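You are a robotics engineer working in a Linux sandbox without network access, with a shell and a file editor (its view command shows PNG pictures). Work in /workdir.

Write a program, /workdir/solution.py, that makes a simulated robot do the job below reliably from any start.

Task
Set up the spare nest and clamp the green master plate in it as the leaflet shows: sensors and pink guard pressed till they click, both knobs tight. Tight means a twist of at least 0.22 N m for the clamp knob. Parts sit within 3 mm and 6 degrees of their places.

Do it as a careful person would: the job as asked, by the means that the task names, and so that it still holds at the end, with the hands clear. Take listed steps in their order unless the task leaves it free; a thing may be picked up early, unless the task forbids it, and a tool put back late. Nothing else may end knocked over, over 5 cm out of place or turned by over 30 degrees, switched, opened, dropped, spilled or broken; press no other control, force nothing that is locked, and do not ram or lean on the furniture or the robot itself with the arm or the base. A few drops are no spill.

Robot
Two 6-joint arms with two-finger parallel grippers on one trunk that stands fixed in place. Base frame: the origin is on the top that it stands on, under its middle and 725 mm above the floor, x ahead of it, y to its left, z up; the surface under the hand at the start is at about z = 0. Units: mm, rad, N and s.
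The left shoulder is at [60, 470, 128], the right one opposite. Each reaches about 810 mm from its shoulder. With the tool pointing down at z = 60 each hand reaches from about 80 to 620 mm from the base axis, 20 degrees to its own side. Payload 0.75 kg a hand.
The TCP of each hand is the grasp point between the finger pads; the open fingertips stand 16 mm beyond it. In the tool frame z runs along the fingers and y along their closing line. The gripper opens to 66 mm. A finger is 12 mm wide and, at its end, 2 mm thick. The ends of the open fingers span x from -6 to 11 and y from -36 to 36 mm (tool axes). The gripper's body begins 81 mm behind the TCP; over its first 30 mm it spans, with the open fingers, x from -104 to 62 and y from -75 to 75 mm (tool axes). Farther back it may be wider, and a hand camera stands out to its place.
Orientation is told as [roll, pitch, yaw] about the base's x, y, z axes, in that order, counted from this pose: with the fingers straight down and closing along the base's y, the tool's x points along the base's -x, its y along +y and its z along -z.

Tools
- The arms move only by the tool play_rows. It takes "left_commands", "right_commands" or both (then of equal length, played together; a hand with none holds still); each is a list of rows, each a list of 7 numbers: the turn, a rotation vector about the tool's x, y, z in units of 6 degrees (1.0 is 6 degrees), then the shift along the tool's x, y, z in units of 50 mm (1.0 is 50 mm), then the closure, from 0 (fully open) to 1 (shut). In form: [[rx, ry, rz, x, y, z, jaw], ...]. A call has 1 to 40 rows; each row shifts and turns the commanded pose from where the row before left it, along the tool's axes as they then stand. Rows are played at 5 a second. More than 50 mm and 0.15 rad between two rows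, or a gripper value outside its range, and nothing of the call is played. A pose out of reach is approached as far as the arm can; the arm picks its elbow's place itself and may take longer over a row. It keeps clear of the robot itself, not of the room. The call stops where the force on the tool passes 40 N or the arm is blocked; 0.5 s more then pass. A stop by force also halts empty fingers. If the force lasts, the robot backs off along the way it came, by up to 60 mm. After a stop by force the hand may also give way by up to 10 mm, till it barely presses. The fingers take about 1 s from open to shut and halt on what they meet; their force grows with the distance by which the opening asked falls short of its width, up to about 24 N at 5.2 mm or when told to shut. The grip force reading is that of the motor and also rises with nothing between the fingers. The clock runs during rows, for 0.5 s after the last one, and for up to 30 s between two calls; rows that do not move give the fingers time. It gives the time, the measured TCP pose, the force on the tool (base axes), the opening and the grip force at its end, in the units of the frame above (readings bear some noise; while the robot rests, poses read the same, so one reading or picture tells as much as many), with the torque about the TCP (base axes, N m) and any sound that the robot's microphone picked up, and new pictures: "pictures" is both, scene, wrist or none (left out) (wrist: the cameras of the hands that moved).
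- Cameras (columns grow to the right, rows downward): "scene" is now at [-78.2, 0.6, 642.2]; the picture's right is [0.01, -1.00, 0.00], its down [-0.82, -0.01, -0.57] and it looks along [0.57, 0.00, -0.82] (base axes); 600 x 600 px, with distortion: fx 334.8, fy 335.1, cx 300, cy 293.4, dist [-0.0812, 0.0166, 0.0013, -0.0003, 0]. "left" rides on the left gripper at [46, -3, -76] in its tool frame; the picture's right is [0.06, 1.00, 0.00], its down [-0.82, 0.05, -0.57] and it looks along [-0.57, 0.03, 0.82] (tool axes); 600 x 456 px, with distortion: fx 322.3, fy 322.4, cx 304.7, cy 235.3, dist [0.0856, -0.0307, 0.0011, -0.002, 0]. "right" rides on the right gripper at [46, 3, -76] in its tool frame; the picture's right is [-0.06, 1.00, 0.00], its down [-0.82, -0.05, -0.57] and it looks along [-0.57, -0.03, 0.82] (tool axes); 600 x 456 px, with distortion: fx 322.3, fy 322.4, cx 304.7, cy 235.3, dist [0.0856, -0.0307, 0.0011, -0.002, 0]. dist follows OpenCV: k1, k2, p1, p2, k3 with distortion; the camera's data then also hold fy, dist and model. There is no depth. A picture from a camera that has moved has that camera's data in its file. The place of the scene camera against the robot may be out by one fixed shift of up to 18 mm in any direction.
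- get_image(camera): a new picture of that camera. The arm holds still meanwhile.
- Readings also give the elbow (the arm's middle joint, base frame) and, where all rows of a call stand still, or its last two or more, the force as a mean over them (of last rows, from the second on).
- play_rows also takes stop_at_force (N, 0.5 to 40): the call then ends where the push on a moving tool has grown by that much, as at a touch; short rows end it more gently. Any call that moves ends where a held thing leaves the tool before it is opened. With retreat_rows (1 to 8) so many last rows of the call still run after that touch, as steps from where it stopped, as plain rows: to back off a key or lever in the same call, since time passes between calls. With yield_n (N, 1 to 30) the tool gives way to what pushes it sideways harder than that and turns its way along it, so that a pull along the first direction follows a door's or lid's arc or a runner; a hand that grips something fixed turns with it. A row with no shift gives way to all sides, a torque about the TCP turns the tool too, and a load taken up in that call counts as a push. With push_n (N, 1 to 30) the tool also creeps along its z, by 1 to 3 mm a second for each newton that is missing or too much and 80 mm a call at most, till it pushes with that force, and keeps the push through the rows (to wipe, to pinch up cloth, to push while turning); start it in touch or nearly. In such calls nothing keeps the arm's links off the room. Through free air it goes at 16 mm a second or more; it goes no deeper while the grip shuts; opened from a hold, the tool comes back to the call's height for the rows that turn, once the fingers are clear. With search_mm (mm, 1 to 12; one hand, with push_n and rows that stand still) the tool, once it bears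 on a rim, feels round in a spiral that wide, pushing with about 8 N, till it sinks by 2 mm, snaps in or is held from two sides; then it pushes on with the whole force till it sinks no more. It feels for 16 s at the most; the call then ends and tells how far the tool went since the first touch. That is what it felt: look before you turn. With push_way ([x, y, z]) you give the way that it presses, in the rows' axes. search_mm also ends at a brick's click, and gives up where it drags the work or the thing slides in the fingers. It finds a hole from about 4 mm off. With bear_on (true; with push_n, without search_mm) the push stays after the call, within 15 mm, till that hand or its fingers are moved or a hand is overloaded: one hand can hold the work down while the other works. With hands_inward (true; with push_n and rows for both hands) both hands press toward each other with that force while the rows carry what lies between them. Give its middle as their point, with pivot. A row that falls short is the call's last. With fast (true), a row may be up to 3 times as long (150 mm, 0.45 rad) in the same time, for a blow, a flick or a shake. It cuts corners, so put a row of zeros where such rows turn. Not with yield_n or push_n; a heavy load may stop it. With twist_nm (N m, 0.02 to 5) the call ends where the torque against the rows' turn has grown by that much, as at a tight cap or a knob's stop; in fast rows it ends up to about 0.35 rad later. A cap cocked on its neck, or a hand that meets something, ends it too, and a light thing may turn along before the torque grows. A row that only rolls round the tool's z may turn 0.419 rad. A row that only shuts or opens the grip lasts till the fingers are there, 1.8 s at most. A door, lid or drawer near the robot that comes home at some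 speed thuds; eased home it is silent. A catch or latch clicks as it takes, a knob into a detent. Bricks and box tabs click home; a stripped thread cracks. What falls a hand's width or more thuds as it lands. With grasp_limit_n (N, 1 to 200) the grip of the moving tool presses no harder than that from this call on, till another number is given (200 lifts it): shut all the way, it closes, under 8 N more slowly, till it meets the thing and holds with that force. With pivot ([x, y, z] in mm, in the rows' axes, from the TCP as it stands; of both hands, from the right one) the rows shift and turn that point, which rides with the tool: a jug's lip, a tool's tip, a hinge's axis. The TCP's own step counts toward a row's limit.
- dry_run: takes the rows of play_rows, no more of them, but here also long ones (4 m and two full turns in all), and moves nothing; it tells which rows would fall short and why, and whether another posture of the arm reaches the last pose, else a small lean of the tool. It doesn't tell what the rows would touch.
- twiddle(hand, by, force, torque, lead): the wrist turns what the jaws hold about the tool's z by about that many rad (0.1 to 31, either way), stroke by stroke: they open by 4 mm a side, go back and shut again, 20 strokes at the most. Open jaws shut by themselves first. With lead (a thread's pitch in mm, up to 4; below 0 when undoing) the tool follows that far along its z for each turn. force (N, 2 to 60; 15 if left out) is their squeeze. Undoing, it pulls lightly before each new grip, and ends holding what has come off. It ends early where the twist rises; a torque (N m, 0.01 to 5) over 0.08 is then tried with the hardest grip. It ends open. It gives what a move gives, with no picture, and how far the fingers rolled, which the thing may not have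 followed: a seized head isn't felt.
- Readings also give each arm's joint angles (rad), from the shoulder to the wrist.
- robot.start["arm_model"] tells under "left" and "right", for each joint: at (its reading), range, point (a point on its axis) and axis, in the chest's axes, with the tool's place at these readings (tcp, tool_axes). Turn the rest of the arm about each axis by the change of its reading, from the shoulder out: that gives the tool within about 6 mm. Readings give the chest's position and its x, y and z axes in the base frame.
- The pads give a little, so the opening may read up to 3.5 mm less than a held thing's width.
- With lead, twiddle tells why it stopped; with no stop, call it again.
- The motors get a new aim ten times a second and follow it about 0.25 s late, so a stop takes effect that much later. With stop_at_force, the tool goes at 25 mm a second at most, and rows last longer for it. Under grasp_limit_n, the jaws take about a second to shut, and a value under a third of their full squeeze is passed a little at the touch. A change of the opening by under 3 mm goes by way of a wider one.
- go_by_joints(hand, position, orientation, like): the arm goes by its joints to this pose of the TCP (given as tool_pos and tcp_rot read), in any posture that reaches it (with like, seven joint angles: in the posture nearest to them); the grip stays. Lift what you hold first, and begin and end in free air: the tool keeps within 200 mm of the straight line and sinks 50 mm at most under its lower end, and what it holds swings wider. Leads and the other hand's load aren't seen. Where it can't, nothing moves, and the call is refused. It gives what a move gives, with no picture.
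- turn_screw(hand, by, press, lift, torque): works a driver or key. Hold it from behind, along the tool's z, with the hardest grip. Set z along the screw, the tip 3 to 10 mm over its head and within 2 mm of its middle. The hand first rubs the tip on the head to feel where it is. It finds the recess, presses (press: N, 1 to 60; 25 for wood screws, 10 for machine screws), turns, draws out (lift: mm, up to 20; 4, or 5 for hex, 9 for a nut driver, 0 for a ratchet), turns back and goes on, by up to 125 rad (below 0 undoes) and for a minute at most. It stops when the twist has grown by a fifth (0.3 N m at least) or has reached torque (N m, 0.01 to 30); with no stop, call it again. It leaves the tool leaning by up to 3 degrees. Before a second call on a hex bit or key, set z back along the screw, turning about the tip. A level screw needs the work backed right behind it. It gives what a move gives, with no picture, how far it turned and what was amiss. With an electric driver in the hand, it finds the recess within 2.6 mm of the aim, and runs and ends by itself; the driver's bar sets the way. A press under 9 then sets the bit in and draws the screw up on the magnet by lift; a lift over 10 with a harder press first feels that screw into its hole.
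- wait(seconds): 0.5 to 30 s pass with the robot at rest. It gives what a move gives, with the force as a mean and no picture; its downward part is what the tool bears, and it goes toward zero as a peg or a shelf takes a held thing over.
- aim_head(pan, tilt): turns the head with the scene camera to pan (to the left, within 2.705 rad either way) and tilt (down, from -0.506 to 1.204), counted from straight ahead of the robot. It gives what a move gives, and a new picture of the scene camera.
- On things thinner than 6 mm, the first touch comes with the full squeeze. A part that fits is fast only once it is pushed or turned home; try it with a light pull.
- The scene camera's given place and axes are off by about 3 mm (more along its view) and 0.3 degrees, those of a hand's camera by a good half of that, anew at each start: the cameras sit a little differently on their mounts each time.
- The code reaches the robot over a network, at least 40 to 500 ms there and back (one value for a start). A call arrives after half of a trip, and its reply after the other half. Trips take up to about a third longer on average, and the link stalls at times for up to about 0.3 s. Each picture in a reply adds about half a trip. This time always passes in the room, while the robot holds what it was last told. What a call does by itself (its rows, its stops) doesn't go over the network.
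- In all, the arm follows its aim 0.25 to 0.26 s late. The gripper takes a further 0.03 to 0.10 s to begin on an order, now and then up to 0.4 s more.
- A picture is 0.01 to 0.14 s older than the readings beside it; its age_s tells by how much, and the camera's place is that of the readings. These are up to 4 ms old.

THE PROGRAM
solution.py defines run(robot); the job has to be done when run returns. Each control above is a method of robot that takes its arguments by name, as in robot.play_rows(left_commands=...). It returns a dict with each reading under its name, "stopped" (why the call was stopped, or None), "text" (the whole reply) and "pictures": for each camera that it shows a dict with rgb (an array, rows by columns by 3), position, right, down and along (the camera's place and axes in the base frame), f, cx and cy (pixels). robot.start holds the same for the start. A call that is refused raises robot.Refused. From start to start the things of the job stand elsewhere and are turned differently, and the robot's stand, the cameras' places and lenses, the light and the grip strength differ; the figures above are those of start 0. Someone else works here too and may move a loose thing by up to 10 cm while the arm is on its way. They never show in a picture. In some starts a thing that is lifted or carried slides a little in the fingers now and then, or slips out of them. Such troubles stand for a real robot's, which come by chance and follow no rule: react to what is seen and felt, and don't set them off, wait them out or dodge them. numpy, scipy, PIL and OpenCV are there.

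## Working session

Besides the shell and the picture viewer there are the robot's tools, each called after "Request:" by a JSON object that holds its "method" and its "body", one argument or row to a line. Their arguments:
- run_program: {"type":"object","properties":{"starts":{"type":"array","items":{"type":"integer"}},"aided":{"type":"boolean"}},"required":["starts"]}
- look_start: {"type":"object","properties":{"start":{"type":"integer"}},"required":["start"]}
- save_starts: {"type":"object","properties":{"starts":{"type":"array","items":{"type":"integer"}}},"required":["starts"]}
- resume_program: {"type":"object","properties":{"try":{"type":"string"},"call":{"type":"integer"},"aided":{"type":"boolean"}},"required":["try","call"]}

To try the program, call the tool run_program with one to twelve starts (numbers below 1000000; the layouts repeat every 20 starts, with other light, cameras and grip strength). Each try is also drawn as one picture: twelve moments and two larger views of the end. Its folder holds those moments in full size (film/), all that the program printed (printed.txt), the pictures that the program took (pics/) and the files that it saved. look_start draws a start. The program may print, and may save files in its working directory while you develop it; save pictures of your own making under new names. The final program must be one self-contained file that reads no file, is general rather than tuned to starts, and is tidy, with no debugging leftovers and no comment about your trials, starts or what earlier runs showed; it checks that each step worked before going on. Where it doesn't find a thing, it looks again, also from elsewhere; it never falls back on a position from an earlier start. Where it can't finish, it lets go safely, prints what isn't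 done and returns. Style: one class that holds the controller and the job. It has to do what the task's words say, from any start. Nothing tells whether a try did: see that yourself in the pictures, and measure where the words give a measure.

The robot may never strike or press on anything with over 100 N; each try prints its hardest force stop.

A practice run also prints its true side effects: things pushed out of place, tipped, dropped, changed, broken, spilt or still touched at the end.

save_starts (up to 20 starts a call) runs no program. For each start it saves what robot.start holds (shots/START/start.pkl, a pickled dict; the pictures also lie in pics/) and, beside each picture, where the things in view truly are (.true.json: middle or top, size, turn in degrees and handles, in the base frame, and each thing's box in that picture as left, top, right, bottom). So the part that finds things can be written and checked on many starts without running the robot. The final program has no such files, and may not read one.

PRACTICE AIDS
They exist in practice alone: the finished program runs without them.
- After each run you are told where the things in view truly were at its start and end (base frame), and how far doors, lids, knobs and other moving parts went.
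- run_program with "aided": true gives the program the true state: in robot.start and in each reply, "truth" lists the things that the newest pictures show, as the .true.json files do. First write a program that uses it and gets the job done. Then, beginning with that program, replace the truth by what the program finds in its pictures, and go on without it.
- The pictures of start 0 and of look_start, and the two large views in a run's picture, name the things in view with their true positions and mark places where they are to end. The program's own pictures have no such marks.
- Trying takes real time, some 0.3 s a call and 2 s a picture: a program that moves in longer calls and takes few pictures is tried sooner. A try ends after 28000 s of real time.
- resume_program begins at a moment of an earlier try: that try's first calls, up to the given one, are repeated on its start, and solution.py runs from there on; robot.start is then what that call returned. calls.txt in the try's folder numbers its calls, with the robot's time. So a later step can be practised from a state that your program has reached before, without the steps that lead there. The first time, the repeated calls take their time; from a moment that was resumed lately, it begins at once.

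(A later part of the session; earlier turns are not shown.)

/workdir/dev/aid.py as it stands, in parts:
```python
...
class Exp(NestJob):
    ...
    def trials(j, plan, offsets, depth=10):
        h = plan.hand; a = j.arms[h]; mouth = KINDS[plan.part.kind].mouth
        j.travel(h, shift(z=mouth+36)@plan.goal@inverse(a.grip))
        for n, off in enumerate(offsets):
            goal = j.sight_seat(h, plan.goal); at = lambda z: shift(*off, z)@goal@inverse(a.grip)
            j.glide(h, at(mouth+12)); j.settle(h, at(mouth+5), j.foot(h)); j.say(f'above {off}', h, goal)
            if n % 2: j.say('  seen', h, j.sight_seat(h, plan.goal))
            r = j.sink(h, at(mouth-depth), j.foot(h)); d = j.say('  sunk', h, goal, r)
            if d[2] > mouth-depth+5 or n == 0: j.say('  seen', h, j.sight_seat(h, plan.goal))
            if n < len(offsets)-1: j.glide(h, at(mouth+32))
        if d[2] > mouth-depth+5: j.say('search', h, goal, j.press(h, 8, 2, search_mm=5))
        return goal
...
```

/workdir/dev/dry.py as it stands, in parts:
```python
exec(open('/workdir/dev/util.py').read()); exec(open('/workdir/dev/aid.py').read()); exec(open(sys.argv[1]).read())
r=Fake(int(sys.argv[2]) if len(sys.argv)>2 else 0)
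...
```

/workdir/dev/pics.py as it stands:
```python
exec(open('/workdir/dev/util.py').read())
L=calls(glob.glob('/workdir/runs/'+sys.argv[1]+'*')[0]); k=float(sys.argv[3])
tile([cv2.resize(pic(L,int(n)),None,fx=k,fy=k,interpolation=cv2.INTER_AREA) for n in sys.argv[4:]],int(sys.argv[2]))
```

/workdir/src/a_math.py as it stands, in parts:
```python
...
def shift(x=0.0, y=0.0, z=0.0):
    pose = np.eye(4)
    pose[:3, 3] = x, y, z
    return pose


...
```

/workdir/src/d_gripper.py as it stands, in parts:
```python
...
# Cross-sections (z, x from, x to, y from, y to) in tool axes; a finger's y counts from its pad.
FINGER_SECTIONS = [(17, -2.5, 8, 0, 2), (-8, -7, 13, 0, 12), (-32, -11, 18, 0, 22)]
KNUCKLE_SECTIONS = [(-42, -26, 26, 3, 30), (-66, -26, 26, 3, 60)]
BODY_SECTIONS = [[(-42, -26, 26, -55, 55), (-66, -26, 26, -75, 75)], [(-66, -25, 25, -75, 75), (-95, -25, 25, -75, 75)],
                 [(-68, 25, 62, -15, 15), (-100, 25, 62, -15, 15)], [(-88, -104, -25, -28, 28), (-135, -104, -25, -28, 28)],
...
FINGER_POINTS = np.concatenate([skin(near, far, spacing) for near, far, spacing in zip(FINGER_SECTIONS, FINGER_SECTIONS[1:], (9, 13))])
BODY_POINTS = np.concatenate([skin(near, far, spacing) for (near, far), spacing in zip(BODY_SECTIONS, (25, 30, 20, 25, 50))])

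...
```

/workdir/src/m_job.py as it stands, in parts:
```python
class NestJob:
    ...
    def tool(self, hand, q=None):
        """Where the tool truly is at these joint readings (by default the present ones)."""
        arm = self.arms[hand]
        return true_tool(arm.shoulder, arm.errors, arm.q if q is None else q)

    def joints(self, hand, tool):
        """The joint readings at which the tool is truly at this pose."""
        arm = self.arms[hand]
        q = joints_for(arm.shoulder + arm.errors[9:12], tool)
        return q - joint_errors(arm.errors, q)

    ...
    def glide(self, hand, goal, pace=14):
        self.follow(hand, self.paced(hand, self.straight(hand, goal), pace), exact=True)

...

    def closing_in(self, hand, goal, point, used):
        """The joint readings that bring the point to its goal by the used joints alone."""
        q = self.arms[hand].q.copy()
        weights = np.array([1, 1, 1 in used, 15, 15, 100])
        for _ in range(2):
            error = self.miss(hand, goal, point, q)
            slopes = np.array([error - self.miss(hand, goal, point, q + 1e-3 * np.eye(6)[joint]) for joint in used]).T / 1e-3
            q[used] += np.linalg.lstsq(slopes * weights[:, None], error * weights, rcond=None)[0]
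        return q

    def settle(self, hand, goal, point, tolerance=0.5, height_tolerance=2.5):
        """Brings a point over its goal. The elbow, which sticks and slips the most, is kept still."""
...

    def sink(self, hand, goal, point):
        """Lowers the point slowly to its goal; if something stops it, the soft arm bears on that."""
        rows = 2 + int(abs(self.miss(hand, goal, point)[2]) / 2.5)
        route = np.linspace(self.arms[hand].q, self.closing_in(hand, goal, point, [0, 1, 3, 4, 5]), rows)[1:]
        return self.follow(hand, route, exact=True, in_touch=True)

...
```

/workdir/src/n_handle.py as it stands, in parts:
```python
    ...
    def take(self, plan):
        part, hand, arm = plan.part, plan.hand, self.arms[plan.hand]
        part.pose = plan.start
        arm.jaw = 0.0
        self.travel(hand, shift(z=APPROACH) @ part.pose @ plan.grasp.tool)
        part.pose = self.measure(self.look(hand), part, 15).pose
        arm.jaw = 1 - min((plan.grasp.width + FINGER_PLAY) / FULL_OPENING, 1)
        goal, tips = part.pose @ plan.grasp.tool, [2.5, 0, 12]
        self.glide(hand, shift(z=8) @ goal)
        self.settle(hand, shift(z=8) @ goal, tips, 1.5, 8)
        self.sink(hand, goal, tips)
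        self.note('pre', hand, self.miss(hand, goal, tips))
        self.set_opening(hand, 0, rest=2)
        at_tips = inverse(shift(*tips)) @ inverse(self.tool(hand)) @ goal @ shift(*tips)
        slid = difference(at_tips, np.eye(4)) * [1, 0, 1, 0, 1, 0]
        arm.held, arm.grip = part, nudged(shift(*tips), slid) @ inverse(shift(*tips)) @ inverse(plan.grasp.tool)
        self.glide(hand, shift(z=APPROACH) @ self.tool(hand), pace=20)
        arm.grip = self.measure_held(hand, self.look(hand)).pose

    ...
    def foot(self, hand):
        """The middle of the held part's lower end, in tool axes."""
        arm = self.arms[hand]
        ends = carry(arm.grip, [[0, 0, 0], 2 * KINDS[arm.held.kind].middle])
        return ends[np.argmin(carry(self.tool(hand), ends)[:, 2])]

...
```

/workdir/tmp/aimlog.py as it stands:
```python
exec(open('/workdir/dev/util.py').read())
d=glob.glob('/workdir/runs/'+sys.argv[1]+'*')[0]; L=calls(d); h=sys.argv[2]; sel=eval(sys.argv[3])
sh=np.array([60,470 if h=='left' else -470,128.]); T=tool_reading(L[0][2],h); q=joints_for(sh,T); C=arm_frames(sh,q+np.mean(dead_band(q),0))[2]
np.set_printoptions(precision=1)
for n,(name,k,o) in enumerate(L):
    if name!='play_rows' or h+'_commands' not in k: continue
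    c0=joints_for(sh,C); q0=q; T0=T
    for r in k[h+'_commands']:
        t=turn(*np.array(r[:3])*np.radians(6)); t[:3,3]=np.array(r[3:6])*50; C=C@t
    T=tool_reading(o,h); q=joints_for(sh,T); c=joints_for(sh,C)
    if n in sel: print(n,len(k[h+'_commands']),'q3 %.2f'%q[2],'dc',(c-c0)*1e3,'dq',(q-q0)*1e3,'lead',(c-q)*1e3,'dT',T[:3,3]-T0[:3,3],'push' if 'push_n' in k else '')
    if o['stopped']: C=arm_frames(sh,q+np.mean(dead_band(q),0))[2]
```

```bash
cd /workdir && python - <<'E'
s=open('src/d_gripper.py').read()
s=s.replace("FINGER_SECTIONS = [(17, -2.5, 8, 0, 2), (-8, -7, 13, 0, 12), (-32, -11, 18, 0, 22)]","FINGER_SECTIONS = [(17, -2.5, 8, 0, 2), (-8, -7, 13, 0, 12), (-32, -11, 18, 0, 22)]")
s=s.replace("BODY_SECTIONS = [[(-42, -26, 26, -55, 55), (-66, -26, 26, -75, 75)], [(-66, -25, 25, -75, 75), (-95, -25, 25, -75, 75)],","BODY_SECTIONS = [[(-42, -26, 26, 22, 55), (-66, -26, 26, 22, 75)], [(-42, -26, 26, -55, -22), (-66, -26, 26, -75, -22)],\n                 [(-66, -25, 25, -75, 75), (-95, -25, 25, -75, 75)],")
s=s.replace("(25, 30, 20, 25, 50)","(25, 25, 30, 20, 25, 50)")
open('src/d_gripper.py','w').write(s)
s=open('src/m_job.py').read()
s=s.replace('''    def closing_in(self, hand, goal, point, used):
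        """The joint readings that bring the point to its goal by the used joints alone."""
        q = self.arms[hand].q.copy()
''','''    def closing_in(self, hand, goal, point, used=(0, 1, 3, 4, 5), start=None):
        """The joint readings that bring the point to its goal by the used joints alone."""
        q, used = np.array(self.arms[hand].q if start is None else start), list(used)
''')
s=s.replace("self.closing_in(hand, goal, point, [0, 1, 3, 4, 5])","self.closing_in(hand, goal, point)")
s=s.replace('''    def sink(self''','''    def approach(self, hand, goal, point, height, tolerance=0.5):
        """Brings the point straight over its goal, with the elbow already bent as the goal needs it."""
        start = self.closing_in(hand, shift(z=height + 6) @ goal, point, start=self.joints(hand, goal))
        self.glide(hand, self.tool(hand, start))
        self.settle(hand, shift(z=height) @ goal, point, tolerance, height / 2)

    def sink(self''')
open('src/m_job.py','w').write(s)
s=open('src/n_handle.py').read()
s=s.replace('''        self.glide(hand, shift(z=8) @ goal)
        self.settle(hand, shift(z=8) @ goal, tips, 1.5, 8)
''','''        self.approach(hand, goal, tips, 6, 1.5)
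''')
open('src/n_handle.py','w').write(s)
s=open('dev/aid.py').read()
s=s.replace("j.glide(h, at(mouth+12)); j.settle(h, at(mouth+5), j.foot(h));","j.approach(h, at(mouth), j.foot(h), 5);")
open('dev/aid.py','w').write(s)
E
for w in 0 60; do WHICH=$w python dev/dry.py exp/e10.py 2>&1 | grep -v -e above -e seen -e sunk -e fingers; done; ./mk.sh dev/aid.py exp/e10.py
```

```text
11 plan sensor right 0.35 lean 5 w 18 [ 404.23 -337.09    0.  ] [362.25  10.12   5.  ] True
16 pre [0.02 0.05 0.24] [ 0.01 -0.01  0.  ]
26 click [-0.05 -0.01 -0.23] [-0.44  0.29 -0.  ] q3 0.93 lead2 -29 
29 plan pin right 0.23 lean 0 w 15 [ 247.23 -108.09    0.  ] [296.36 -49.92   5.  ] True
34 pre [-0.03 -0.05  0.17] [-0.01  0.01  0.  ]
calls 91 rows 500 cpu 6.87853217124939
11 plan pillar right 1.62 lean 15 w 24.0 [ 195.23 -134.09    0.  ] [421.39 -99.61  15.  ] True
16 pre [0.07 0.02 0.27] [ 0.02 -0.03  0.01]
48 down [0.02 0.02 5.82] [-0.01  0.01 -0.  ] q3 1.42 lead2 -4 
49 home [ 0.06 -0.07 -3.21] [-0.38  0.4  -0.01] q3 1.42 lead2 -4 
52 plan finger right 0.37 lean 0 w 22 [ 104.23 -134.09   10.  ] [421.42 -87.11  68.  ] True
57 pre [0.   0.   0.16] [ 0.02 -0.   -0.  ]
89 down [0.04 0.01 6.24] [ 0.01 -0.02  0.  ] q3 1.06 lead2 -51 
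90 home [ 0.04  0.   -3.18] [-0.5   0.46  0.  ] q3 1.06 lead2 -4 
93 plan collar right 0.33 lean 0 w 22 [ 517.23 -505.09    9.  ] [421.42 -87.11  77.  ] True
98 pre [-0.01  0.05  0.14] [ 0.01 -0.01 -0.  ]
130 down [0.02 0.02 6.27] [ 0.02 -0.02  0.  ] q3 1.03 lead2 -51 
131 home [ 0.03  0.03 -3.16] [-0.52  0.49  0.  ] q3 1.03 lead2 -4 
calls 136 rows 668 cpu 9.67816948890686
```

Request:
{"method": "run_program", "body": {
  "starts": [0,20,40,60,80],
  "aided": true
}}

```text
start 0: the program ran to its end; ended at 204 s after 117 calls; force stops 0; side effects: none; picture: runs/014_start0/film.png
truly, at the start (base frame, mm): nest pin middle [276.0, -388.0, 29.0], turned 64.0 degrees; nest pin middle [235.0, -103.0, 29.0], turned 138.0 degrees; nest pin middle [329.0, -303.0, 29.0], turned 164.0 degrees; guide post middle [533.0, -311.0, 41.0], turned -90.0 degrees; guide post middle [533.0, -369.0, 41.0], turned -90.0 degrees; long rest block middle [322.0, -223.0, 25.0], turned 94.0 degrees; medium rest block middle [286.0, -473.0, 25.0], turned 49.0 degrees; short rest block middle [619.0, -430.0, 25.0], turned -171.0 degrees; clamp pillar middle [183.0, -129.0, 22.0], turned 99.0 degrees; clamp finger middle [92.0, -129.0, 5.0], turned -132.0 degrees; brass collar middle [505.0, -500.0, 5.0], turned -103.0 degrees; clamp pillar middle [191.0, 154.0, 22.0], turned 174.0 degrees; clamp finger middle [119.0, -275.0, 5.0], turned 72.0 degrees; brass collar middle [667.0, -221.0, 5.0], turned 161.0 degrees; green master plate middle [366.0, 380.0, 48.0], turned -90.0 degrees; orange sensor middle [326.0, -403.0, 23.0], turned -132.0 degrees
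truly, at the end (base frame, mm): nest pin middle [276.0, -388.0, 29.0], turned 64.0 degrees; nest pin middle [284.0, -45.0, 34.0], turned 138.0 degrees; nest pin middle [329.0, -303.0, 29.0], turned 164.0 degrees; guide post middle [533.0, -311.0, 41.0], turned -90.0 degrees; guide post middle [533.0, -369.0, 41.0], turned -90.0 degrees; long rest block middle [322.0, -223.0, 25.0], turned 94.0 degrees; medium rest block middle [286.0, -473.0, 25.0], turned 49.0 degrees; short rest block middle [619.0, -430.0, 25.0], turned -171.0 degrees; clamp pillar middle [183.0, -129.0, 22.0], turned 99.0 degrees; clamp finger middle [92.0, -129.0, 5.0], turned -132.0 degrees; brass collar middle [505.0, -500.0, 5.0], turned -103.0 degrees; clamp pillar middle [191.0, 154.0, 22.0], turned 174.0 degrees; clamp finger middle [119.0, -275.0, 5.0], turned 72.0 degrees; brass collar middle [667.0, -221.0, 5.0], turned 161.0 degrees; green master plate middle [366.0, 380.0, 48.0], turned -90.0 degrees; orange sensor middle [326.0, -403.0, 23.0], turned -132.0 degrees

start 20: the program ran to its end; ended at 112 s after 59 calls; force stops 0; side effects: none; picture: runs/014_start20/film.png
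truly, at the start (base frame, mm): nest pin middle [276.0, -388.0, 29.0], turned 64.0 degrees; nest pin middle [235.0, -103.0, 29.0], turned 138.0 degrees; nest pin middle [329.0, -303.0, 29.0], turned 164.0 degrees; guide post middle [533.0, -311.0, 41.0], turned -90.0 degrees; guide post middle [533.0, -369.0, 41.0], turned -90.0 degrees; long rest block middle [322.0, -223.0, 25.0], turned 94.0 degrees; medium rest block middle [286.0, -473.0, 25.0], turned 49.0 degrees; short rest block middle [619.0, -430.0, 25.0], turned -171.0 degrees; clamp pillar middle [183.0, -129.0, 22.0], turned 99.0 degrees; clamp finger middle [92.0, -129.0, 5.0], turned -132.0 degrees; brass collar middle [505.0, -500.0, 5.0], turned -103.0 degrees; clamp pillar middle [191.0, 154.0, 22.0], turned 174.0 degrees; clamp finger middle [119.0, -275.0, 5.0], turned 72.0 degrees; brass collar middle [667.0, -221.0, 5.0], turned 161.0 degrees; green master plate middle [366.0, 380.0, 48.0], turned -90.0 degrees; orange sensor middle [326.0, -403.0, 23.0], turned -132.0 degrees
truly, at the end (base frame, mm): nest pin middle [276.0, -388.0, 29.0], turned 64.0 degrees; nest pin middle [235.0, -103.0, 29.0], turned 138.0 degrees; nest pin middle [329.0, -303.0, 29.0], turned 164.0 degrees; guide post middle [533.0, -311.0, 41.0], turned -90.0 degrees; guide post middle [533.0, -369.0, 41.0], turned -90.0 degrees; long rest block middle [322.0, -223.0, 25.0], turned 94.0 degrees; medium rest block middle [286.0, -473.0, 25.0], turned 49.0 degrees; short rest block middle [619.0, -430.0, 25.0], turned -171.0 degrees; clamp pillar middle [183.0, -129.0, 22.0], turned 99.0 degrees; clamp finger middle [92.0, -129.0, 5.0], turned -132.0 degrees; brass collar middle [505.0, -500.0, 5.0], turned -103.0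 degrees; clamp pillar middle [191.0, 154.0, 22.0], turned 174.0 degrees; clamp finger middle [119.0, -275.0, 5.0], turned 72.0 degrees; brass collar middle [667.0, -221.0, 5.0], turned 161.0 degrees; green master plate middle [366.0, 380.0, 48.0], turned -90.0 degrees; orange sensor middle [326.0, -403.0, 23.0], turned -132.0 degrees

start 40: the program ran to its end; ended at 319 s after 197 calls; force stops 0; side effects: none; picture: runs/014_start40/film.png
truly, at the start (base frame, mm): nest pin middle [277.0, -388.0, 29.0], turned 64.0 degrees; nest pin middle [235.0, -103.0, 29.0], turned 138.0 degrees; nest pin middle [329.0, -303.0, 29.0], turned 164.0 degrees; guide post middle [533.0, -311.0, 41.0], turned -90.0 degrees; guide post middle [533.0, -369.0, 41.0], turned -90.0 degrees; long rest block middle [322.0, -222.0, 25.0], turned 94.0 degrees; medium rest block middle [286.0, -472.0, 25.0], turned 49.0 degrees; short rest block middle [619.0, -430.0, 25.0], turned -171.0 degrees; clamp pillar middle [183.0, -129.0, 22.0], turned 99.0 degrees; clamp finger middle [92.0, -129.0, 5.0], turned -132.0 degrees; brass collar middle [505.0, -499.0, 5.0], turned -103.0 degrees; clamp pillar middle [191.0, 154.0, 22.0], turned 174.0 degrees; clamp finger middle [119.0, -275.0, 5.0], turned 72.0 degrees; brass collar middle [667.0, -221.0, 5.0], turned 161.0 degrees; green master plate middle [366.0, 380.0, 48.0], turned -90.0 degrees; orange sensor middle [327.0, -403.0, 23.0], turned -132.0 degrees
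truly, at the end (base frame, mm): nest pin middle [277.0, -388.0, 29.0], turned 64.0 degrees; nest pin middle [235.0, -103.0, 29.0], turned 138.0 degrees; nest pin middle [329.0, -303.0, 29.0], turned 164.0 degrees; guide post middle [533.0, -311.0, 41.0], turned -90.0 degrees; guide post middle [533.0, -369.0, 41.0], turned -90.0 degrees; long rest block middle [490.0, 106.0, 35.0], turned 90.0 degrees; medium rest block middle [407.0, 115.0, 34.0], turned 90.0 degrees; short rest block middle [619.0, -430.0, 25.0], turned -171.0 degrees; clamp pillar middle [183.0, -129.0, 22.0], turned 99.0 degrees; clamp finger middle [92.0, -129.0, 5.0], turned -132.0 degrees; brass collar middle [505.0, -499.0, 5.0], turned -103.0 degrees; clamp pillar middle [191.0, 154.0, 22.0], turned 174.0 degrees; clamp finger middle [119.0, -275.0, 5.0], turned 72.0 degrees; brass collar middle [667.0, -221.0, 5.0], turned 161.0 degrees; green master plate middle [366.0, 380.0, 48.0], turned -90.0 degrees; orange sensor middle [327.0, -403.0, 23.0], turned -132.0 degrees

start 60: the program ran to its end; ended at 278 s after 177 calls; force stops 0; side effects: none; picture: runs/014_start60/film.png
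truly, at the start (base frame, mm): nest pin middle [277.0, -388.0, 29.0], turned 64.0 degrees; nest pin middle [235.0, -103.0, 29.0], turned 138.0 degrees; nest pin middle [329.0, -303.0, 29.0], turned 164.0 degrees; guide post middle [533.0, -311.0, 41.0], turned -90.0 degrees; guide post middle [533.0, -369.0, 41.0], turned -90.0 degrees; long rest block middle [322.0, -222.0, 25.0], turned 94.0 degrees; medium rest block middle [286.0, -472.0, 25.0], turned 49.0 degrees; short rest block middle [619.0, -430.0, 25.0], turned -171.0 degrees; clamp pillar middle [183.0, -129.0, 22.0], turned 99.0 degrees; clamp finger middle [92.0, -129.0, 5.0], turned -132.0 degrees; brass collar middle [505.0, -499.0, 5.0], turned -103.0 degrees; clamp pillar middle [191.0, 154.0, 22.0], turned 174.0 degrees; clamp finger middle [119.0, -275.0, 5.0], turned 72.0 degrees; brass collar middle [667.0, -221.0, 5.0], turned 161.0 degrees; green master plate middle [366.0, 380.0, 48.0], turned -90.0 degrees; orange sensor middle [327.0, -403.0, 23.0], turned -132.0 degrees
truly, at the end (base frame, mm): nest pin middle [277.0, -388.0, 29.0], turned 64.0 degrees; nest pin middle [235.0, -103.0, 29.0], turned 138.0 degrees; nest pin middle [329.0, -303.0, 29.0], turned 164.0 degrees; guide post middle [533.0, -311.0, 41.0], turned -90.0 degrees; guide post middle [533.0, -369.0, 41.0], turned -90.0 degrees; long rest block middle [322.0, -222.0, 25.0], turned 94.0 degrees; medium rest block middle [286.0, -472.0, 25.0], turned 49.0 degrees; short rest block middle [619.0, -430.0, 25.0], turned -171.0 degrees; clamp pillar middle [409.0, -95.0, 38.0], turned 90.0 degrees; clamp finger middle [410.0, -84.0, 64.0], turned -91.0 degrees; brass collar middle [410.0, -83.0, 74.0], turned -45.0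 degrees; clamp pillar middle [191.0, 154.0, 22.0], turned 174.0 degrees; clamp finger middle [119.0, -275.0, 5.0], turned 72.0 degrees; brass collar middle [667.0, -221.0, 5.0], turned 161.0 degrees; green master plate middle [366.0, 380.0, 48.0], turned -90.0 degrees; orange sensor middle [327.0, -403.0, 23.0], turned -132.0 degrees

start 80: the program ran to its end; ended at 187 s after 120 calls; force stops 0; side effects: none; picture: runs/014_start80/film.png
truly, at the start (base frame, mm): nest pin middle [277.0, -388.0, 29.0], turned 64.0 degrees; nest pin middle [235.0, -103.0, 29.0], turned 138.0 degrees; nest pin middle [329.0, -303.0, 29.0], turned 164.0 degrees; guide post middle [533.0, -311.0, 41.0], turned -90.0 degrees; guide post middle [533.0, -369.0, 41.0], turned -90.0 degrees; long rest block middle [322.0, -222.0, 25.0], turned 94.0 degrees; medium rest block middle [286.0, -472.0, 25.0], turned 49.0 degrees; short rest block middle [619.0, -430.0, 25.0], turned -171.0 degrees; clamp pillar middle [183.0, -129.0, 22.0], turned 99.0 degrees; clamp finger middle [92.0, -129.0, 5.0], turned -132.0 degrees; brass collar middle [505.0, -499.0, 5.0], turned -103.0 degrees; clamp pillar middle [191.0, 154.0, 22.0], turned 174.0 degrees; clamp finger middle [119.0, -275.0, 5.0], turned 72.0 degrees; brass collar middle [667.0, -221.0, 5.0], turned 161.0 degrees; green master plate middle [366.0, 380.0, 48.0], turned -90.0 degrees; orange sensor middle [327.0, -403.0, 23.0], turned -132.0 degrees
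truly, at the end (base frame, mm): nest pin middle [277.0, -388.0, 29.0], turned 64.0 degrees; nest pin middle [235.0, -103.0, 29.0], turned 138.0 degrees; nest pin middle [329.0, -303.0, 29.0], turned 164.0 degrees; guide post middle [533.0, -311.0, 41.0], turned -90.0 degrees; guide post middle [528.0, 10.0, 41.0], turned -78.0 degrees; long rest block middle [322.0, -222.0, 25.0], turned 94.0 degrees; medium rest block middle [286.0, -472.0, 25.0], turned 49.0 degrees; short rest block middle [619.0, -430.0, 25.0], turned -171.0 degrees; clamp pillar middle [183.0, -129.0, 22.0], turned 99.0 degrees; clamp finger middle [92.0, -129.0, 5.0], turned -132.0 degrees; brass collar middle [505.0, -499.0, 5.0], turned -103.0 degrees; clamp pillar middle [191.0, 154.0, 22.0], turned 174.0 degrees; clamp finger middle [119.0, -275.0, 5.0], turned 72.0 degrees; brass collar middle [667.0, -221.0, 5.0], turned 161.0 degrees; green master plate middle [366.0, 380.0, 48.0], turned -90.0 degrees; orange sensor middle [327.0, -403.0, 23.0], turned -132.0 degrees
```

```bash
cd /workdir; for s in 0 80; do echo == $s; grep -v -e ' held ' -e ' nest ' runs/014_start$s/notes.txt | cut -c1-170 | sed 's/  */ /g'; done
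```

```text
== 0
5 fingers right 0.9669811320754716 [-0.39 1.78 0.04]
17 plan sensor right 0.41 lean 5 w 18 [ 404.2 -337.08 0. ] [362.21 10.13 5. ] True
19 measure sensor share 0.69 n 85 step [ 0.09 1.16 -1.44] [ 0.04 -0.07 0. ] sd [0.22 0.1 0.63]
22 pre [-0.26 1.1 1.88] [ 0.09 0.49 -0.17]
29 above (0, 0) [ 0. -0.39 14.97] [ 0.65 -0.03 0.35] q3 0.90 lead2 -7 
30 sunk [1.46 1.4 1.38] [ 0.12 -0.3 -0.57] q3 0.90 lead2 -5 
31 seen [1.07 1.34 1.4 ] [ 0.08 -0.36 -0.52] q3 0.90 lead2 -5 
32 click [ 1.31 1.9 -1.19] [ 0.5 -0.53 -0.51] q3 0.91 lead2 -29 heard: snap
35 measure sensor share 0.66 n 82 step [-0.18 -0.94 0.31] [ 0.03 -0.02 -0. ] sd [0.12 0.17 0.42]
35 plan pin right 0.23 lean 0 w 15 [ 247.2 -108.08 0. ] [296.32 -49.91 5. ] True
37 measure pin share 0.56 n 78 step [ 0.7 1.14 -1.39] [ 0.12 -0.11 0. ] sd [0.12 0.2 0.7 ]
41 pre [ 1.45 -0.39 1.58] [-0.4 -0.09 0.18]
51 above (0, 0) [-0.78 0.6 16.76] [ 0.56 -0.05 -0.09] q3 1.34 lead2 -45 
52 sunk [ 0.92 0.73 -0.27] [-0.3 0.1 0.17] q3 1.34 lead2 -4 
53 seen [ 0.36 1.21 -1.2 ] [-0.1 -0.01 0.05] q3 1.34 lead2 -4 
58 above (0, 0) [ 0.24 -0.08 15. ] [ 0.17 -0.11 0.12] q3 1.32 lead2 -46 
59 seen [ 0.14 0.63 14.92] [-0.04 -0.01 -0.16] q3 1.32 lead2 -46 
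60 sunk [0.62 0.18 0.3 ] [-0.45 0.09 -0.33] q3 1.33 lead2 0 
67 above (1, 0) [ 1.2 -0.18 17.37] [ 0.38 -0.19 0.1 ] q3 1.33 lead2 -43 
68 sunk [ 0.97 0.86 -0.55] [-0.46 -0.03 0.11] q3 1.33 lead2 -3 
72 above (-1, 0) [-0.91 -0.07 14.2 ] [ 0.18 -0.28 -0.02] q3 1.33 lead2 -6 
73 seen [-1.36 0.22 13.27] [ 0.29 -0.3 -0.22] q3 1.33 lead2 -6 
74 sunk [-0.31 1.05 9.88] [ 0.47 0.13 -0.03] q3 1.33 lead2 16 
75 seen [-1.39 0.42 8.9 ] [-0.71 0.91 -0.2 ] q3 1.33 lead2 16 
82 above (0, 1) [-0.37 1.39 16.72] [ 0.65 -0.29 -0.33] q3 1.35 lead2 -45 
83 sunk [ 1.87 1.33 -0.42] [-0.35 -0.05 -0.05] q3 1.34 lead2 -7 
90 above (0, -1) [ 1.2 0.18 16.13] [ 0.7 -0.46 0.39] q3 1.35 lead2 -46 
91 seen [ 1.03 0.13 16.2 ] [ 0.55 -0.43 0.29] q3 1.35 lead2 -46 
92 sunk [1.16 0.61 0.81] [ 0.13 0.12 -0.53] q3 1.35 lead2 0 
99 above (0, 0) [ 0.31 -1.11 16.96] [ 0.15 -0.49 -0.1 ] q3 1.35 lead2 -46 
100 sunk [1.65 2.35 8.16] [ 0.36 -0.32 0.15] q3 1.34 lead2 10 
101 seen [0.99 2.02 7.62] [-0.07 -0.09 -0.04] q3 1.34 lead2 10 
105 measure pin share 0.54 n 74 step [-0.11 -0.05 -0.36] [ 0.08 -0.06 0. ] sd [0.11 0.18 0.73]
== 80
3 fingers right 0.4811320754716981 [ 0.87 -0.29 6.59]
15 plan post right 2.70 lean 30 w 16 [ 529.06 -359.63 5. ] [522.74 20.04 5. ] True
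17 measure post share 0.90 n 69 step [ 0.87 6.88 -1.42] [0.16 0.01 0. ] sd [0.31 0.22 0.41]
20 pre [-1.68 0.01 -2. ] [-0.13 1.61 -0.27]
30 above (0, 0) [-0.26 -0.88 14.93] [ 0.2 -0.37 0.28] q3 0.80 lead2 -5 
31 sunk [ 2.32 -0.13 3.76] [ 0.14 -0.58 -0. ] q3 0.81 lead2 1 
32 seen [1.42 0.86 3.67] [-0.43 0.1 -0.01] q3 0.81 lead2 1 
39 above (0, 0) [-0.77 0.11 15.99] [ 0.73 -0.36 -0.19] q3 0.83 lead2 -5 
40 seen [-0.45 0.45 16.92] [ 1.09 -0.87 0. ] q3 0.83 lead2 -5 
41 sunk [2.71 0.86 3.17] [ 0.64 -0.96 0.13] q3 0.82 lead2 -7 
48 above (1, 0) [ 1.55 -1.66 14.55] [ 0.01 -0.23 -0.33] q3 0.76 lead2 -12 
49 sunk [ 2.22 -0.54 -2.36] [-0.53 0.4 0.07] q3 0.75 lead2 -17 
56 above (-1, 0) [-1.88 -1.41 11.59] [-0.28 0.11 -0.01] q3 0.79 lead2 -10 
57 seen [-2.35 -0.42 11.6 ] [-0.43 0.34 0.04] q3 0.79 lead2 -10 
58 sunk [-0.04 1.86 8.06] [ 0.26 -0.11 -0.04] q3 0.78 lead2 5 
59 seen [-0.36 2.98 8.35] [0.04 0.08 0.04] q3 0.78 lead2 5 
65 above (0, 1) [ 0.07 1.28 15.44] [ 0.51 0.02 -0.49] q3 0.81 lead2 -57 
66 sunk [1.61 2.43 8.7 ] [ 0.05 -0.66 0.5 ] q3 0.81 lead2 7 
67 seen [2.07 4.17 8.59] [ 0.23 -1.05 0.66] q3 0.81 lead2 7 
74 above (0, -1) [-0.25 0.07 18.05] [ 0.59 -0.25 -0.12] q3 0.79 lead2 -49 
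75 seen [ 5.03 -1.39 20. ] [ 0.65 -0.36 -0.16] q3 0.79 lead2 -49 
76 sunk [1.36 0.98 6.78] [ 0.39 -0.23 -0.35] q3 0.79 lead2 2 
77 seen [6.65 0.26 7.17] [ 0.51 -0.38 -0.3 ] q3 0.79 lead2 2 
84 above (0, 0) [ 0.71 1.11 17.89] [ 0.76 -0.81 0.3 ] q3 0.81 lead2 -53 
85 sunk [ 1.72 -0.55 -3.24] [-0.08 0.17 -0.53] q3 0.80 lead2 -14 
92 above (2, 0) [ 2.63 -0.66 15.65] [ 0.35 -0.32 -0.25] q3 0.79 lead2 -49 
93 seen [-0.53 1.71 14.3 ] [ 0.34 -0.27 -0.22] q3 0.79 lead2 -49 
94 sunk [3.87 1.52 7.7 ] [ 0.41 -0.42 0.06] q3 0.78 lead2 4 
95 seen [3.2 3.44 6.53] [ 0.2 -0.14 0. ] q3 0.78 lead2 4 
102 above (0, 2) [ 1.61 4.31 20.17] [ 1.18 -1.1 0.38] q3 0.80 lead2 -53 
103 sunk [2.37 3.3 8.38] [ 0.74 -0.46 -0.31] q3 0.79 lead2 4 
104 seen [1.99 5.31 7.52] [ 0.57 -0.25 -0.35] q3 0.79 lead2 4 
109 above (0, 0) [ 0.02 -0.04 16.68] [ 0.55 -0.42 -0.02] q3 0.83 lead2 -53 
110 seen [-5.29 2.39 15.6 ] [ 0.39 -0.42 0.15] q3 0.83 lead2 -53 
111 sunk [ 1.77 0.26 -0.47] [ 0.05 -0.05 -0.08] q3 0.83 lead2 -8 
114 measure post share 0.61 n 39 step [-3.89 2.81 -0.93] [ 0. -0.03 0. ] sd [0.6 0.64 0.74]
```

```bash
cd /workdir && for s in 40 60; do echo == $s; grep -v -e ' held ' -e ' nest ' runs/014_start$s/notes.txt | cut -c1-130 | sed 's/  */ /g; s/q3.*lead2 [-0-9]*//'; done
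```

```text
== 40
4 fingers right 0.9150943396226415 [-1.23 -1.41 0.09]
18 fingers left 0.9952830188679245 [ 1.02 -1.33 -3.29]
30 plan medium block right 3.07 lean 0 w 18.0 [ 297.77 -482.79 50. ] [210. -40. 50.] False
32 measure medium block share 0.75 n 56 step [ 2.09 1.19 -0.65] [-0. -0.03 -0.01] sd [0.14 0.13 0.71]
35 pre [-0.79 1.61 0.38] [ 0.16 0.94 -0.15]
43 plan medium block left 0.36 lean 5 w 18.0 [210. -40. 50.] [418.54 106.79 55. ] True
46 measure medium block share 0.57 n 43 step [-1.12 -3.17 -0.32] [-0.01 0. -2.11] sd [0.16 0.11 0.94]
50 pre [-0.13 0.08 1.11] [0.69 0.11 0. ]
57 above (0, 0) [ 0.29 0.16 13.43] [-0.49 -0.59 -0.03]  
58 sunk [ 0.86 -1.19 1.03] [-0.45 0.02 0.05]  
59 seen [ 0.04 -1.49 1.49] [-0.27 -0.04 -0.13]  
64 above (0, 0) [ 0.21 0.36 13.6 ] [-0.19 -0.25 -0.1 ]  
65 seen [-0.27 -0.05 13.32] [-0.38 -0.26 -0.24]  
66 sunk [ 0.47 -1.59 1.56] [ 0.09 -0.13 -0.2 ]  
73 above (1, 0) [ 0.9 -1.36 16.79] [-0.72 -0.54 -0.26]  
74 sunk [ 0.97 -2.03 1.06] [-0.16 0.06 0.05]  
79 above (-1, 0) [-1.2 -0.29 13.12] [-0.28 -0.21 -0.03]  
80 seen [-1.88 -0.33 13.4 ] [-0.2 -0.2 -0.07]  
81 sunk [ 0.28 -1.38 1.16] [-0.05 -0.08 -0.06]  
85 above (0, 1) [ 0.11 1.36 13.18] [-0.18 -0.28 -0.15]  
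86 sunk [ 0.46 -3.55 6.22] [-0.87 -0.42 -0.07]  
87 seen [-0.23 -3.3 6.45] [-0.61 -0.41 -0.15]  
94 above (0, -1) [ 0.09 -1.67 16.05] [-0.57 -0.54 0.16]  
95 seen [-0.47 -0.95 16.16] [-0.47 -0.55 0.08]  
96 sunk [ 1.04 -2.12 6. ] [-0.38 -0.06 -0.31]  
97 seen [ 0.1 -1.26 6.05] [-0.37 0.12 -0.19]  
103 above (0, 0) [ 0.2 -0.35 14.52] [-0.46 -0.38 -0.4 ]  
104 sunk [ 0.3 -0.75 6.49] [-0.05 -0.29 -0.49]  
105 seen [-0.08 -0.85 6.25] [ 0.05 -0.28 -0.64]  
106 search [ 0.21 -3.89 4.51] [-0.47 -0.75 0.34]  the left tool went since the first touch: [-0.4, -3.0, -1.7]
109 measure medium block share 0.44 n 29 step [0.55 0.22 0.15] [ 0.01 -0.01 0.02] sd [0.13 0.28 0.77]
109 plan long block right 3.05 lean 0 w 14.0 [ 333.77 -232.79 50. ] [210. -40. 50.] False
112 measure long block share 0.79 n 63 step [ 0.41 2.14 -0.6 ] [ 0.02 0.05 -0.72] sd [0.11 0.1 0.75]
115 pre [0.12 1.07 1.6 ] [0.4 0.26 0.29]
123 plan long block left 0.38 lean 5 w 14.0 [210. -40. 50.] [501.1 93.59 55. ] True
126 measure long block share 0.68 n 54 step [-1.54 -2.81 -0.98] [-0.01 -0.01 -0.05] sd [0.13 0.16 0.64]
128 pre [ 0.84 -1.8 7.28] [-1.01 -0.4 0.23]
138 above (0, 0) [ 1.57 0.15 14.78] [-0.4 -0.89 0.01]  
139 sunk [ 1.13 -0.66 10.31] [-0.56 -0.5 -0.57]  
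140 seen [ 1.06 -0.44 10.32] [-0.01 -0.52 -0.47]  
146 above (0, 0) [-0.44 -0.2 13.03] [-0.49 -0.31 0.18]  
147 seen [-0.57 -0.14 12.88] [-0.1 -0.29 0.32]  
148 sunk [ 0.19 -2.26 -0.95] [-0.3 0.06 -0.14]  
155 above (1, 0) [ 0.84 -1.21 13.9 ] [-0.5 -0.27 0.11]  
156 sunk [ 1.04 -0.99 9.56] [-0.22 -0.25 -0.57]  
157 seen [ 0.86 -0.84 9.27] [ 0.31 -0.23 -0.56]  
164 above (-1, 0) [-1.28 0.52 16.92] [-0.25 -0.59 -0.15]  
165 seen [-1.64 0.51 17. ] [ 0.08 -0.51 -0.03]  
166 sunk [ 0.43 -1.58 6.5 ] [-0.46 -0.32 -0.2 ]  
167 seen [-0.13 -1.69 6.58] [ 1.93 -0.39 -0.21]  
174 above (0, 1) [-0.75 2.33 14.22] [-0.01 -0.08 0.11]  
175 sunk [0.51 0.14 4.63] [-0.12 -0.02 -0.04]  
182 above (0, -1) [-0.36 -1.61 16.96] [-0.28 -0.5 0.28]  
183 seen [-0.44 -1.54 17.15] [ 0.12 -0.49 0.38]  
184 sunk [ 0.26 -3.27 4. ] [-0.34 0.16 -0.22]  
191 above (0, 0) [-0.44 0.61 12.97] [ 0.02 -0.39 -0.38]  
192 sunk [ 0.66 -0.86 4.52] [-0.25 0.01 -0.35]  
195 measure long block share 0.65 n 43 step [ 2.01 -0.44 -0.67] [ 0.02 -0.03 0.52] sd [0.12 0.38 0.49]
== 60
5 fingers right 0.7169811320754716 [ 1.06 -0.26 -1.81]
17 plan pillar right 1.61 lean 15 w 24.0 [ 177.78 -137.28 0. ] [ 403.82 -102.81 15. ] True
19 measure pillar share 0.85 n 92 step [ 0.43 1.73 -1.66] [-0.1 -0.02 -0.17] sd [0.09 0.18 0.34]
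22 pre [ 1.16 -0.6 3.21] [-0.34 0.03 -0.03]
31 above (0, 0) [ 0.09 0.21 74.19] [ 0.09 -0.52 -0.27]  
32 sunk [-0.4 1.4 60.17] [-0.38 0.52 0.29]  
33 seen [-0.64 1.08 60.04] [-0.46 0.47 0.35]  
40 above (0, 0) [-2.08 0.33 73.59] [ 0.27 -0.06 -0.1 ]  
41 seen [-2.42 0.59 73.47] [ 0.29 -0.08 0.1 ]  
42 sunk [ 0.02 1.17 59.97] [-0.31 0.47 -0.02]  
49 above (1, 0) [ 0.61 0.71 77.49] [ 0.81 -0.87 0.21]  
50 sunk [ 0.74 1.02 60.57] [-0.18 0.33 -0.41]  
57 above (-1, 0) [-1.95 -0.16 76.17] [ 0.54 -0.43 0.17]  
58 seen [-2.55 -0.37 75.25] [ 0.46 -0.26 0.3 ]  
59 sunk [ 0.07 1.17 61.15] [-0.24 0.19 -0.13]  
65 above (0, 1) [ 0.35 1.12 75.14] [ 0.71 -0.15 -0.11]  
66 sunk [ 0.01 1.01 58.1 ] [-0.82 0.51 -0.1 ]  
67 down [0.23 1.2 6.1 ] [ 0.61 0.01 -0.18]  
68 home [ 0.18 0.81 -0.5 ] [ 0.08 -0.01 -0.1 ]  
71 measure pillar share 0.81 n 68 step [ 0.45 1.16 -0.55] [-0.05 -0.02 0.09] sd [0.09 0.17 0.36]
71 plan finger right 0.37 lean 0 w 22 [ 86.78 -137.28 10. ] [403.86 -90.31 68. ] True
73 measure finger share 0.58 n 56 step [ 0.92 1.72 -0.91] [ 0. -0.01 -0.25] sd [0.12 0.13 0.6 ]
76 pre [ 0.29 -0.38 1.76] [-0.69 -0.23 0.03]
84 above (0, 0) [ 0.37 0.2 32.04] [ 0.54 -0.84 -0.04]  
85 sunk [ 0.07 0.8 14.93] [-0.33 0.43 0.17]  
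86 seen [-0.39 0.99 14.74] [-0.03 0.49 0.4 ]  
93 above (0, 0) [ 0.16 -0.56 34.07] [ 0.63 -0.69 -0.6 ]  
94 seen [ 0.11 -0.46 34.7 ] [ 0.75 -0.7 -0.53]  
95 sunk [ 0.57 1.13 14.6 ] [-0.1 0.27 0.2 ]  
101 above (1, 0) [ 0.96 0.26 32.52] [ 0.74 -0.49 0.41]  
102 sunk [ 1.61 0.96 27.31] [ 0.42 -0.67 -0.07]  
103 seen [ 1.47 1.07 27.03] [ 0.5 -0.61 0.1 ]  
109 above (-1, 0) [-0.81 -0.15 31.91] [ 0.78 -0.28 0.12]  
110 seen [-0.97 -0.04 32.88] [ 0.97 -0.19 0.24]  
111 sunk [-0.49 0.02 17.4 ] [-0.29 0.2 -0.06]  
116 above (0, 1) [-0.41 1.03 33.23] [ 0.63 -0.5 0.28]  
117 sunk [ 1.09 0.78 15.97] [-0.48 0.21 -0.14]  
118 down [-0.29 -0. 6.84] [0.34 0.08 0.23]  
119 home [0.04 0.95 1.42] [-0.09 -0. -0.02]  
122 measure finger share 0.89 n 57 step [ 1.01 0.36 -0.79] [-0.02 0. -0.25] sd [0.07 0.13 0.44]
122 plan collar right 0.33 lean 0 w 22 [ 499.78 -507.28 9. ] [403.86 -90.31 77. ] True
124 measure collar share 0.99 n 70 step [ 1.87 -0.02 0.87] [ 0. -0.03 -0. ] sd [0.19 0.08 0.6 ]
126 pre [0.45 0.29 0.17] [ 0.04 0.01 -0.5 ]
136 above (0, 0) [-0.38 0. 26.03] [ 0.82 -0.48 0.09]  
137 sunk [0.77 0.1 6.62] [-0.45 0.1 -0.05]  
138 seen [0.12 0.17 6.31] [-0.5 0.01 -0.04]  
143 above (0, 0) [ 0.18 0.13 24.17] [ 0.63 -0.71 -0.17]  
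144 seen [-0.2 0.44 23.86] [ 0.69 -0.84 -0.13]  
145 sunk [ 0.12 2.26 16.54] [ 0.73 -0.29 -0.18]  
146 seen [-0.05 2.57 15.91] [ 0.69 -0.33 -0.1 ]  
153 above (1, 0) [ 0.69 -1. 19.39] [ 0.43 -0.39 0.37]  
154 sunk [1.67 0.59 9.18] [ 0.04 -0.42 0. ]  
159 above (-1, 0) [-1.25 -0.24 20.4 ] [ 0.43 -0.45 0.3 ]  
160 seen [-1.86 -0.04 19.43] [ 0.39 -0.48 0.16]  
161 sunk [-0.71 0.46 16.86] [ 0.5 -0.26 -0.37]  
162 seen [-1.28 0.64 15.86] [ 0.36 -0.32 -0.36]  
169 above (0, 1) [-0.31 -0.75 22.91] [ 0.47 -0.44 -0.25]  
170 sunk [0.31 0.72 6.5 ] [-0.49 0.28 -0.01]  
171 down [0.16 0.65 2.8 ] [0.04 0.15 0.08]  
172 home [0.28 0.49 0.13] [-0.16 0.08 -0.29]  
175 measure collar share 0.95 n 54 step [ 1.09 0.2 -0.04] [ 0.01 -0. 0. ] sd [0.15 0.17 0.64]
```

```bash
cd /workdir && python dev/pics.py 014_start40 4 0.7 56 59 87 109 140 167 183 195; python tmp/aimlog.py 014_start0 right "[*range(27,31),*range(46,53),*range(54,58),60,*range(93,101)]" | sed 's/  */ /g'; python tmp/aimlog.py 014_start80 right "[*range(26,32),*range(34,42)]" | sed 's/  */ /g'
```

```text
28 6 q3 0.90 dc [ -4.8 59.5 66.2 -8.9 -73.2 3.8] dq [ 1. 34.9 58. -5.9 -67. 4.8] lead [ -3.3 -12.5 -0.9 -6.2 -3.7 -2.9] dT [ -0.5 -1.7 -36.9] 
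29 3 q3 0.90 dc [-1.4 0. -0. 7. -9.7 -5. ] dq [ -4.2 -0.1 7.3 8.9 -15.1 -13.6] lead [ -0.5 -12.4 -8.3 -8.2 1.6 5.7] dT [ 1.1 0.7 -2.2] 
30 7 q3 0.90 dc [ 3.8 29.5 0. -7. -21.2 9.7] dq [ 3.5 27.4 -5.8 -10.6 -16.2 21.2] lead [ -0.2 -10.3 -2.4 -4.5 -3.4 -5.7] dT [ 1.2 2.1 -13.4] 
47 5 q3 1.34 dc [ -5. 27.5 52. 9.1 -59.6 1.8] dq [ -4.4 29.4 28.9 6.8 -45.5 11.9] lead [ -5. -19.1 -21.5 -1.7 27. -7.6] dT [ 0.1 -1.2 -22.8] 
48 4 q3 1.34 dc [ -0.3 11.8 0.7 -7. -9.8 -10.8] dq [ -3.1 13.5 -0.1 -4. -7.3 -10.4] lead [ -2.1 -20.7 -20.7 -4.6 24.5 -8. ] dT [ 2.2 -0.6 -6.5] 
49 3 q3 1.34 dc [ 4. -0. 0.1 6.9 -3.9 -0. ] dq [ 1. 1. 2.6 7. -6. -3.4] lead [ 0.9 -21.8 -23.2 -4.7 26.5 -4.5] dT [-1.5 1.1 -1.4] 
50 3 q3 1.34 dc [ 2.1 -44.7 -2.4 -6.8 7.6 4.6] dq [ 1.7 -8.8 -0.8 -7. 10.6 0.7] lead [ 1.3 -57.7 -24.9 -4.4 23.5 -0.6] dT [ 0. -1.3 4.7] 
51 3 q3 1.34 dc [ 0.2 -0. 0. 7. -7.8 2.7] dq [ 0.4 -0.8 -0.4 7.4 -7.5 3. ] lead [ 1.1 -56.8 -24.5 -4.8 23.3 -0.9] dT [-0.7 2.2 0.3] 
52 8 q3 1.34 dc [ -0.4 73.6 3.4 -7.1 -16.6 -5.1] dq [ -0.6 34.9 -0.6 -5.1 -19.7 -3.5] lead [ 1.2 -18.1 -20.5 -6.8 26.4 -2.4] dT [ 1.6 0.6 -16.9] 
54 7 q3 1.26 dc [ 1. -88. -87.4 6.7 118.2 5.4] dq [ 1.2 -46.7 -82. 5.5 117.5 5.2] lead [ 1.1 -59.4 -26. -5.6 27.1 -2.2] dT [ 0.4 3.4 46.6] 
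56 5 q3 1.31 dc [ -0.5 51.1 75.4 -6.9 -84.2 2.5] dq [ -0.3 19.6 56.9 -8.7 -76.2 6. ] lead [ 0.9 -28. -7.5 -3.8 19.1 -5.8] dT [ 0.6 -2.3 -26.1] 
57 4 q3 1.32 dc [ 0.1 19. 1.1 6.8 12.9 -4.9] dq [-0.3 13.7 5.4 7.4 7.5 -4.7] lead [ 1.3 -22.7 -11.8 -4.4 24.5 -6. ] dT [-3. -3.1 -8.1] 
60 7 q3 1.33 dc [ 0.2 70.3 4.2 -0.1 -20.9 5.5] dq [ 0.5 26.1 5.8 -2.1 -22.2 9. ] lead [ 1.5 -15.9 -20.4 -5.3 26.2 -7.5] dT [ 0.3 0.5 -14.5] 
93 6 q3 1.30 dc [ 4.2 -93.7 -70.2 -6.7 107.5 -5.6] dq [ 2. -53.9 -50.3 -6.7 103.3 -3.2] lead [ 1.1 -54.8 -38.8 -4.3 32. -12.2] dT [-0.3 -2.3 41.1] 
95 5 q3 1.35 dc [ -0.1 54.3 65.5 6.7 -79.3 -1.5] dq [ 2.3 18.9 44.6 0.1 -68. -1.6] lead [ -1.4 -19.4 -18. 2.4 20.6 -12.1] dT [ -1.4 0.4 -22.2] 
96 4 q3 1.35 dc [ -4. 10.2 0.4 3.4 -10.1 -0.5] dq [ -0.7 13. 5.4 6.7 -13. -5.5] lead [ -4.6 -22.2 -23. -0.9 23.4 -7.1] dT [-0.9 0.4 -8. ] 
97 3 q3 1.35 dc [ -1.4 -46.3 -2.4 -6.5 -5.4 4.5] dq [-3.8 -5.9 -0.9 0.1 -6.9 4.8] lead [ -2.2 -62.6 -24.6 -7.5 25. -7.4] dT [2.5 1. 3. ] 
98 3 q3 1.35 dc [ 4. -0. 0.1 -3.5 8.6 0.1] dq [ 0.7 -2. -0.2 -2.1 2.1 -1.9] lead [ 1.1 -60.6 -24.2 -8.8 31.5 -5.4] dT [ 0. -0.2 1.1] 
99 3 q3 1.35 dc [ 1.8 -0. 0. -1.3 3.5 2. ] dq [ 3.1 0.1 -4.3 -7.7 12.9 7.1] lead [ -0.2 -60.7 -19.9 -2.4 22. -10.5] dT [-0.5 -1.1 1.4] 
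100 8 q3 1.34 dc [ -4.3 74.7 3.9 6.5 -21.2 -4.5] dq [ -1.1 21.3 -6. 4.4 -17. -6.8] lead [ -3.4 -7.3 -10. -0.3 17.7 -8.2] dT [ 1.2 3.3 -8.9] 
26 5 q3 0.80 dc [ 6.5 -52.6 104.7 -5.9 -102.6 8.6] dq [ 7.1 -15.5 105.4 -11.1 -107.2 15.6] lead [ 3.1 -52.8 -4.2 -4.9 -4.7 -5.7] dT [ -3.4 2.5 -20.9] 
27 5 q3 0.80 dc [ -4.4 57.3 -0.5 6.7 -13. -7.1] dq [ -0.3 13.5 2.4 7.6 -14.5 -6.9] lead [-1.1 -9.1 -7.1 -5.8 -3.2 -5.8] dT [-0.1 1.7 -8.7] 
28 3 q3 0.80 dc [-0.4 0. -0. -7. 6.1 -0. ] dq [ 0.8 5.9 -2.1 -10.3 10.2 3.8] lead [ -2.3 -15. -5. -2.5 -7.2 -9.6] dT [-0.2 -2.1 -3.9] 
29 3 q3 0.80 dc [ -0.8 -49.9 0.1 8.4 -6.5 -4. ] dq [ -1.6 -13.7 7.7 5.8 -17.1 -2.6] lead [ -1.5 -51.2 -12.6 0.1 3.4 -11.1] dT [1.4 1.7 7.7] 
30 4 q3 0.80 dc [ 3.7 47.6 1.4 1.5 4.3 -0.8] dq [-0.3 6.4 -1.4 3.3 10.3 -8. ] lead [ 2.6 -9.9 -9.7 -1.7 -2.6 -3.9] dT [-1.4 -1.3 -4.8] 
31 7 q3 0.80 dc [ 0.6 24.5 0.6 -7.2 -19. 7.2] dq [ -0.2 18.7 2.5 -7.3 -22.9 7.2] lead [ 3.4 -4.1 -11.6 -1.6 1.2 -3.9] dT [ 2.2 0.9 -11.1] 
35 5 q3 0.81 dc [ -4.9 -0.6 90.6 -6.4 -82. 3.4] dq [ -0.6 -9.2 87.9 -5. -83.9 4. ] lead [ -0.7 -50. -0.9 -4.6 -5.6 -5.3] dT [ -1.2 -1.6 -20.5] 
36 5 q3 0.83 dc [-0.3 57.2 0.2 6.5 -9. -4.7] dq [ -0. 16.2 12.1 3.6 -15.6 -3.8] lead [ -1. -9. -12.8 -1.7 1. -6.2] dT [ -1.1 -0.1 -14.1] 
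37 4 q3 0.83 dc [ 0.4 -56.9 -0.3 -6.7 -11.2 5.1] dq [ -0.2 -17.3 6.8 -1.5 -18.5 2.3] lead [ -0.3 -48.6 -19.9 -6.9 8.2 -3.4] dT [ 2. 2. 10.7] 
38 4 q3 0.83 dc [ 3.5 47.7 1.7 -0.6 7.9 1.2] dq [ 0.4 7.3 -2.4 -4. 15.5 4.3] lead [ 2.9 -8.2 -15.8 -3.5 0.5 -6.5] dT [-1.3 -2.3 -5.4] 
39 3 q3 0.83 dc [-0.1 -0. -0. 7.1 -4.5 -5.1] dq [ 0.2 -1.2 3.4 5.9 -4.9 0.5] lead [ 2.6 -7. -19.2 -2.3 0.9 -12.1] dT [-0.7 0.9 -0.2] 
41 8 q3 0.82 dc [ -4.2 25. 0.5 -6.9 -12.7 -3.9] dq [ -1.5 27.3 -11.4 -4.7 -10.1 -7.2] lead [-0.2 -9.3 -7.3 -4.4 -1.7 -8.7] dT [ 2.7 0.6 -12.6] Traceback (most recent call last):
  File "/workdir/dev/pics.py", line 3, in <module>
    tile([cv2.resize(pic(L,int(n)),None,fx=k,fy=k,interpolation=cv2.INTER_AREA) for n in sys.argv[4:]],int(sys.argv[2]))
                     ~~~^^^^^^^^^^
  File "<string>", line 37, in pic
ValueError: not enough values to unpack (expected 1, got 0)
```

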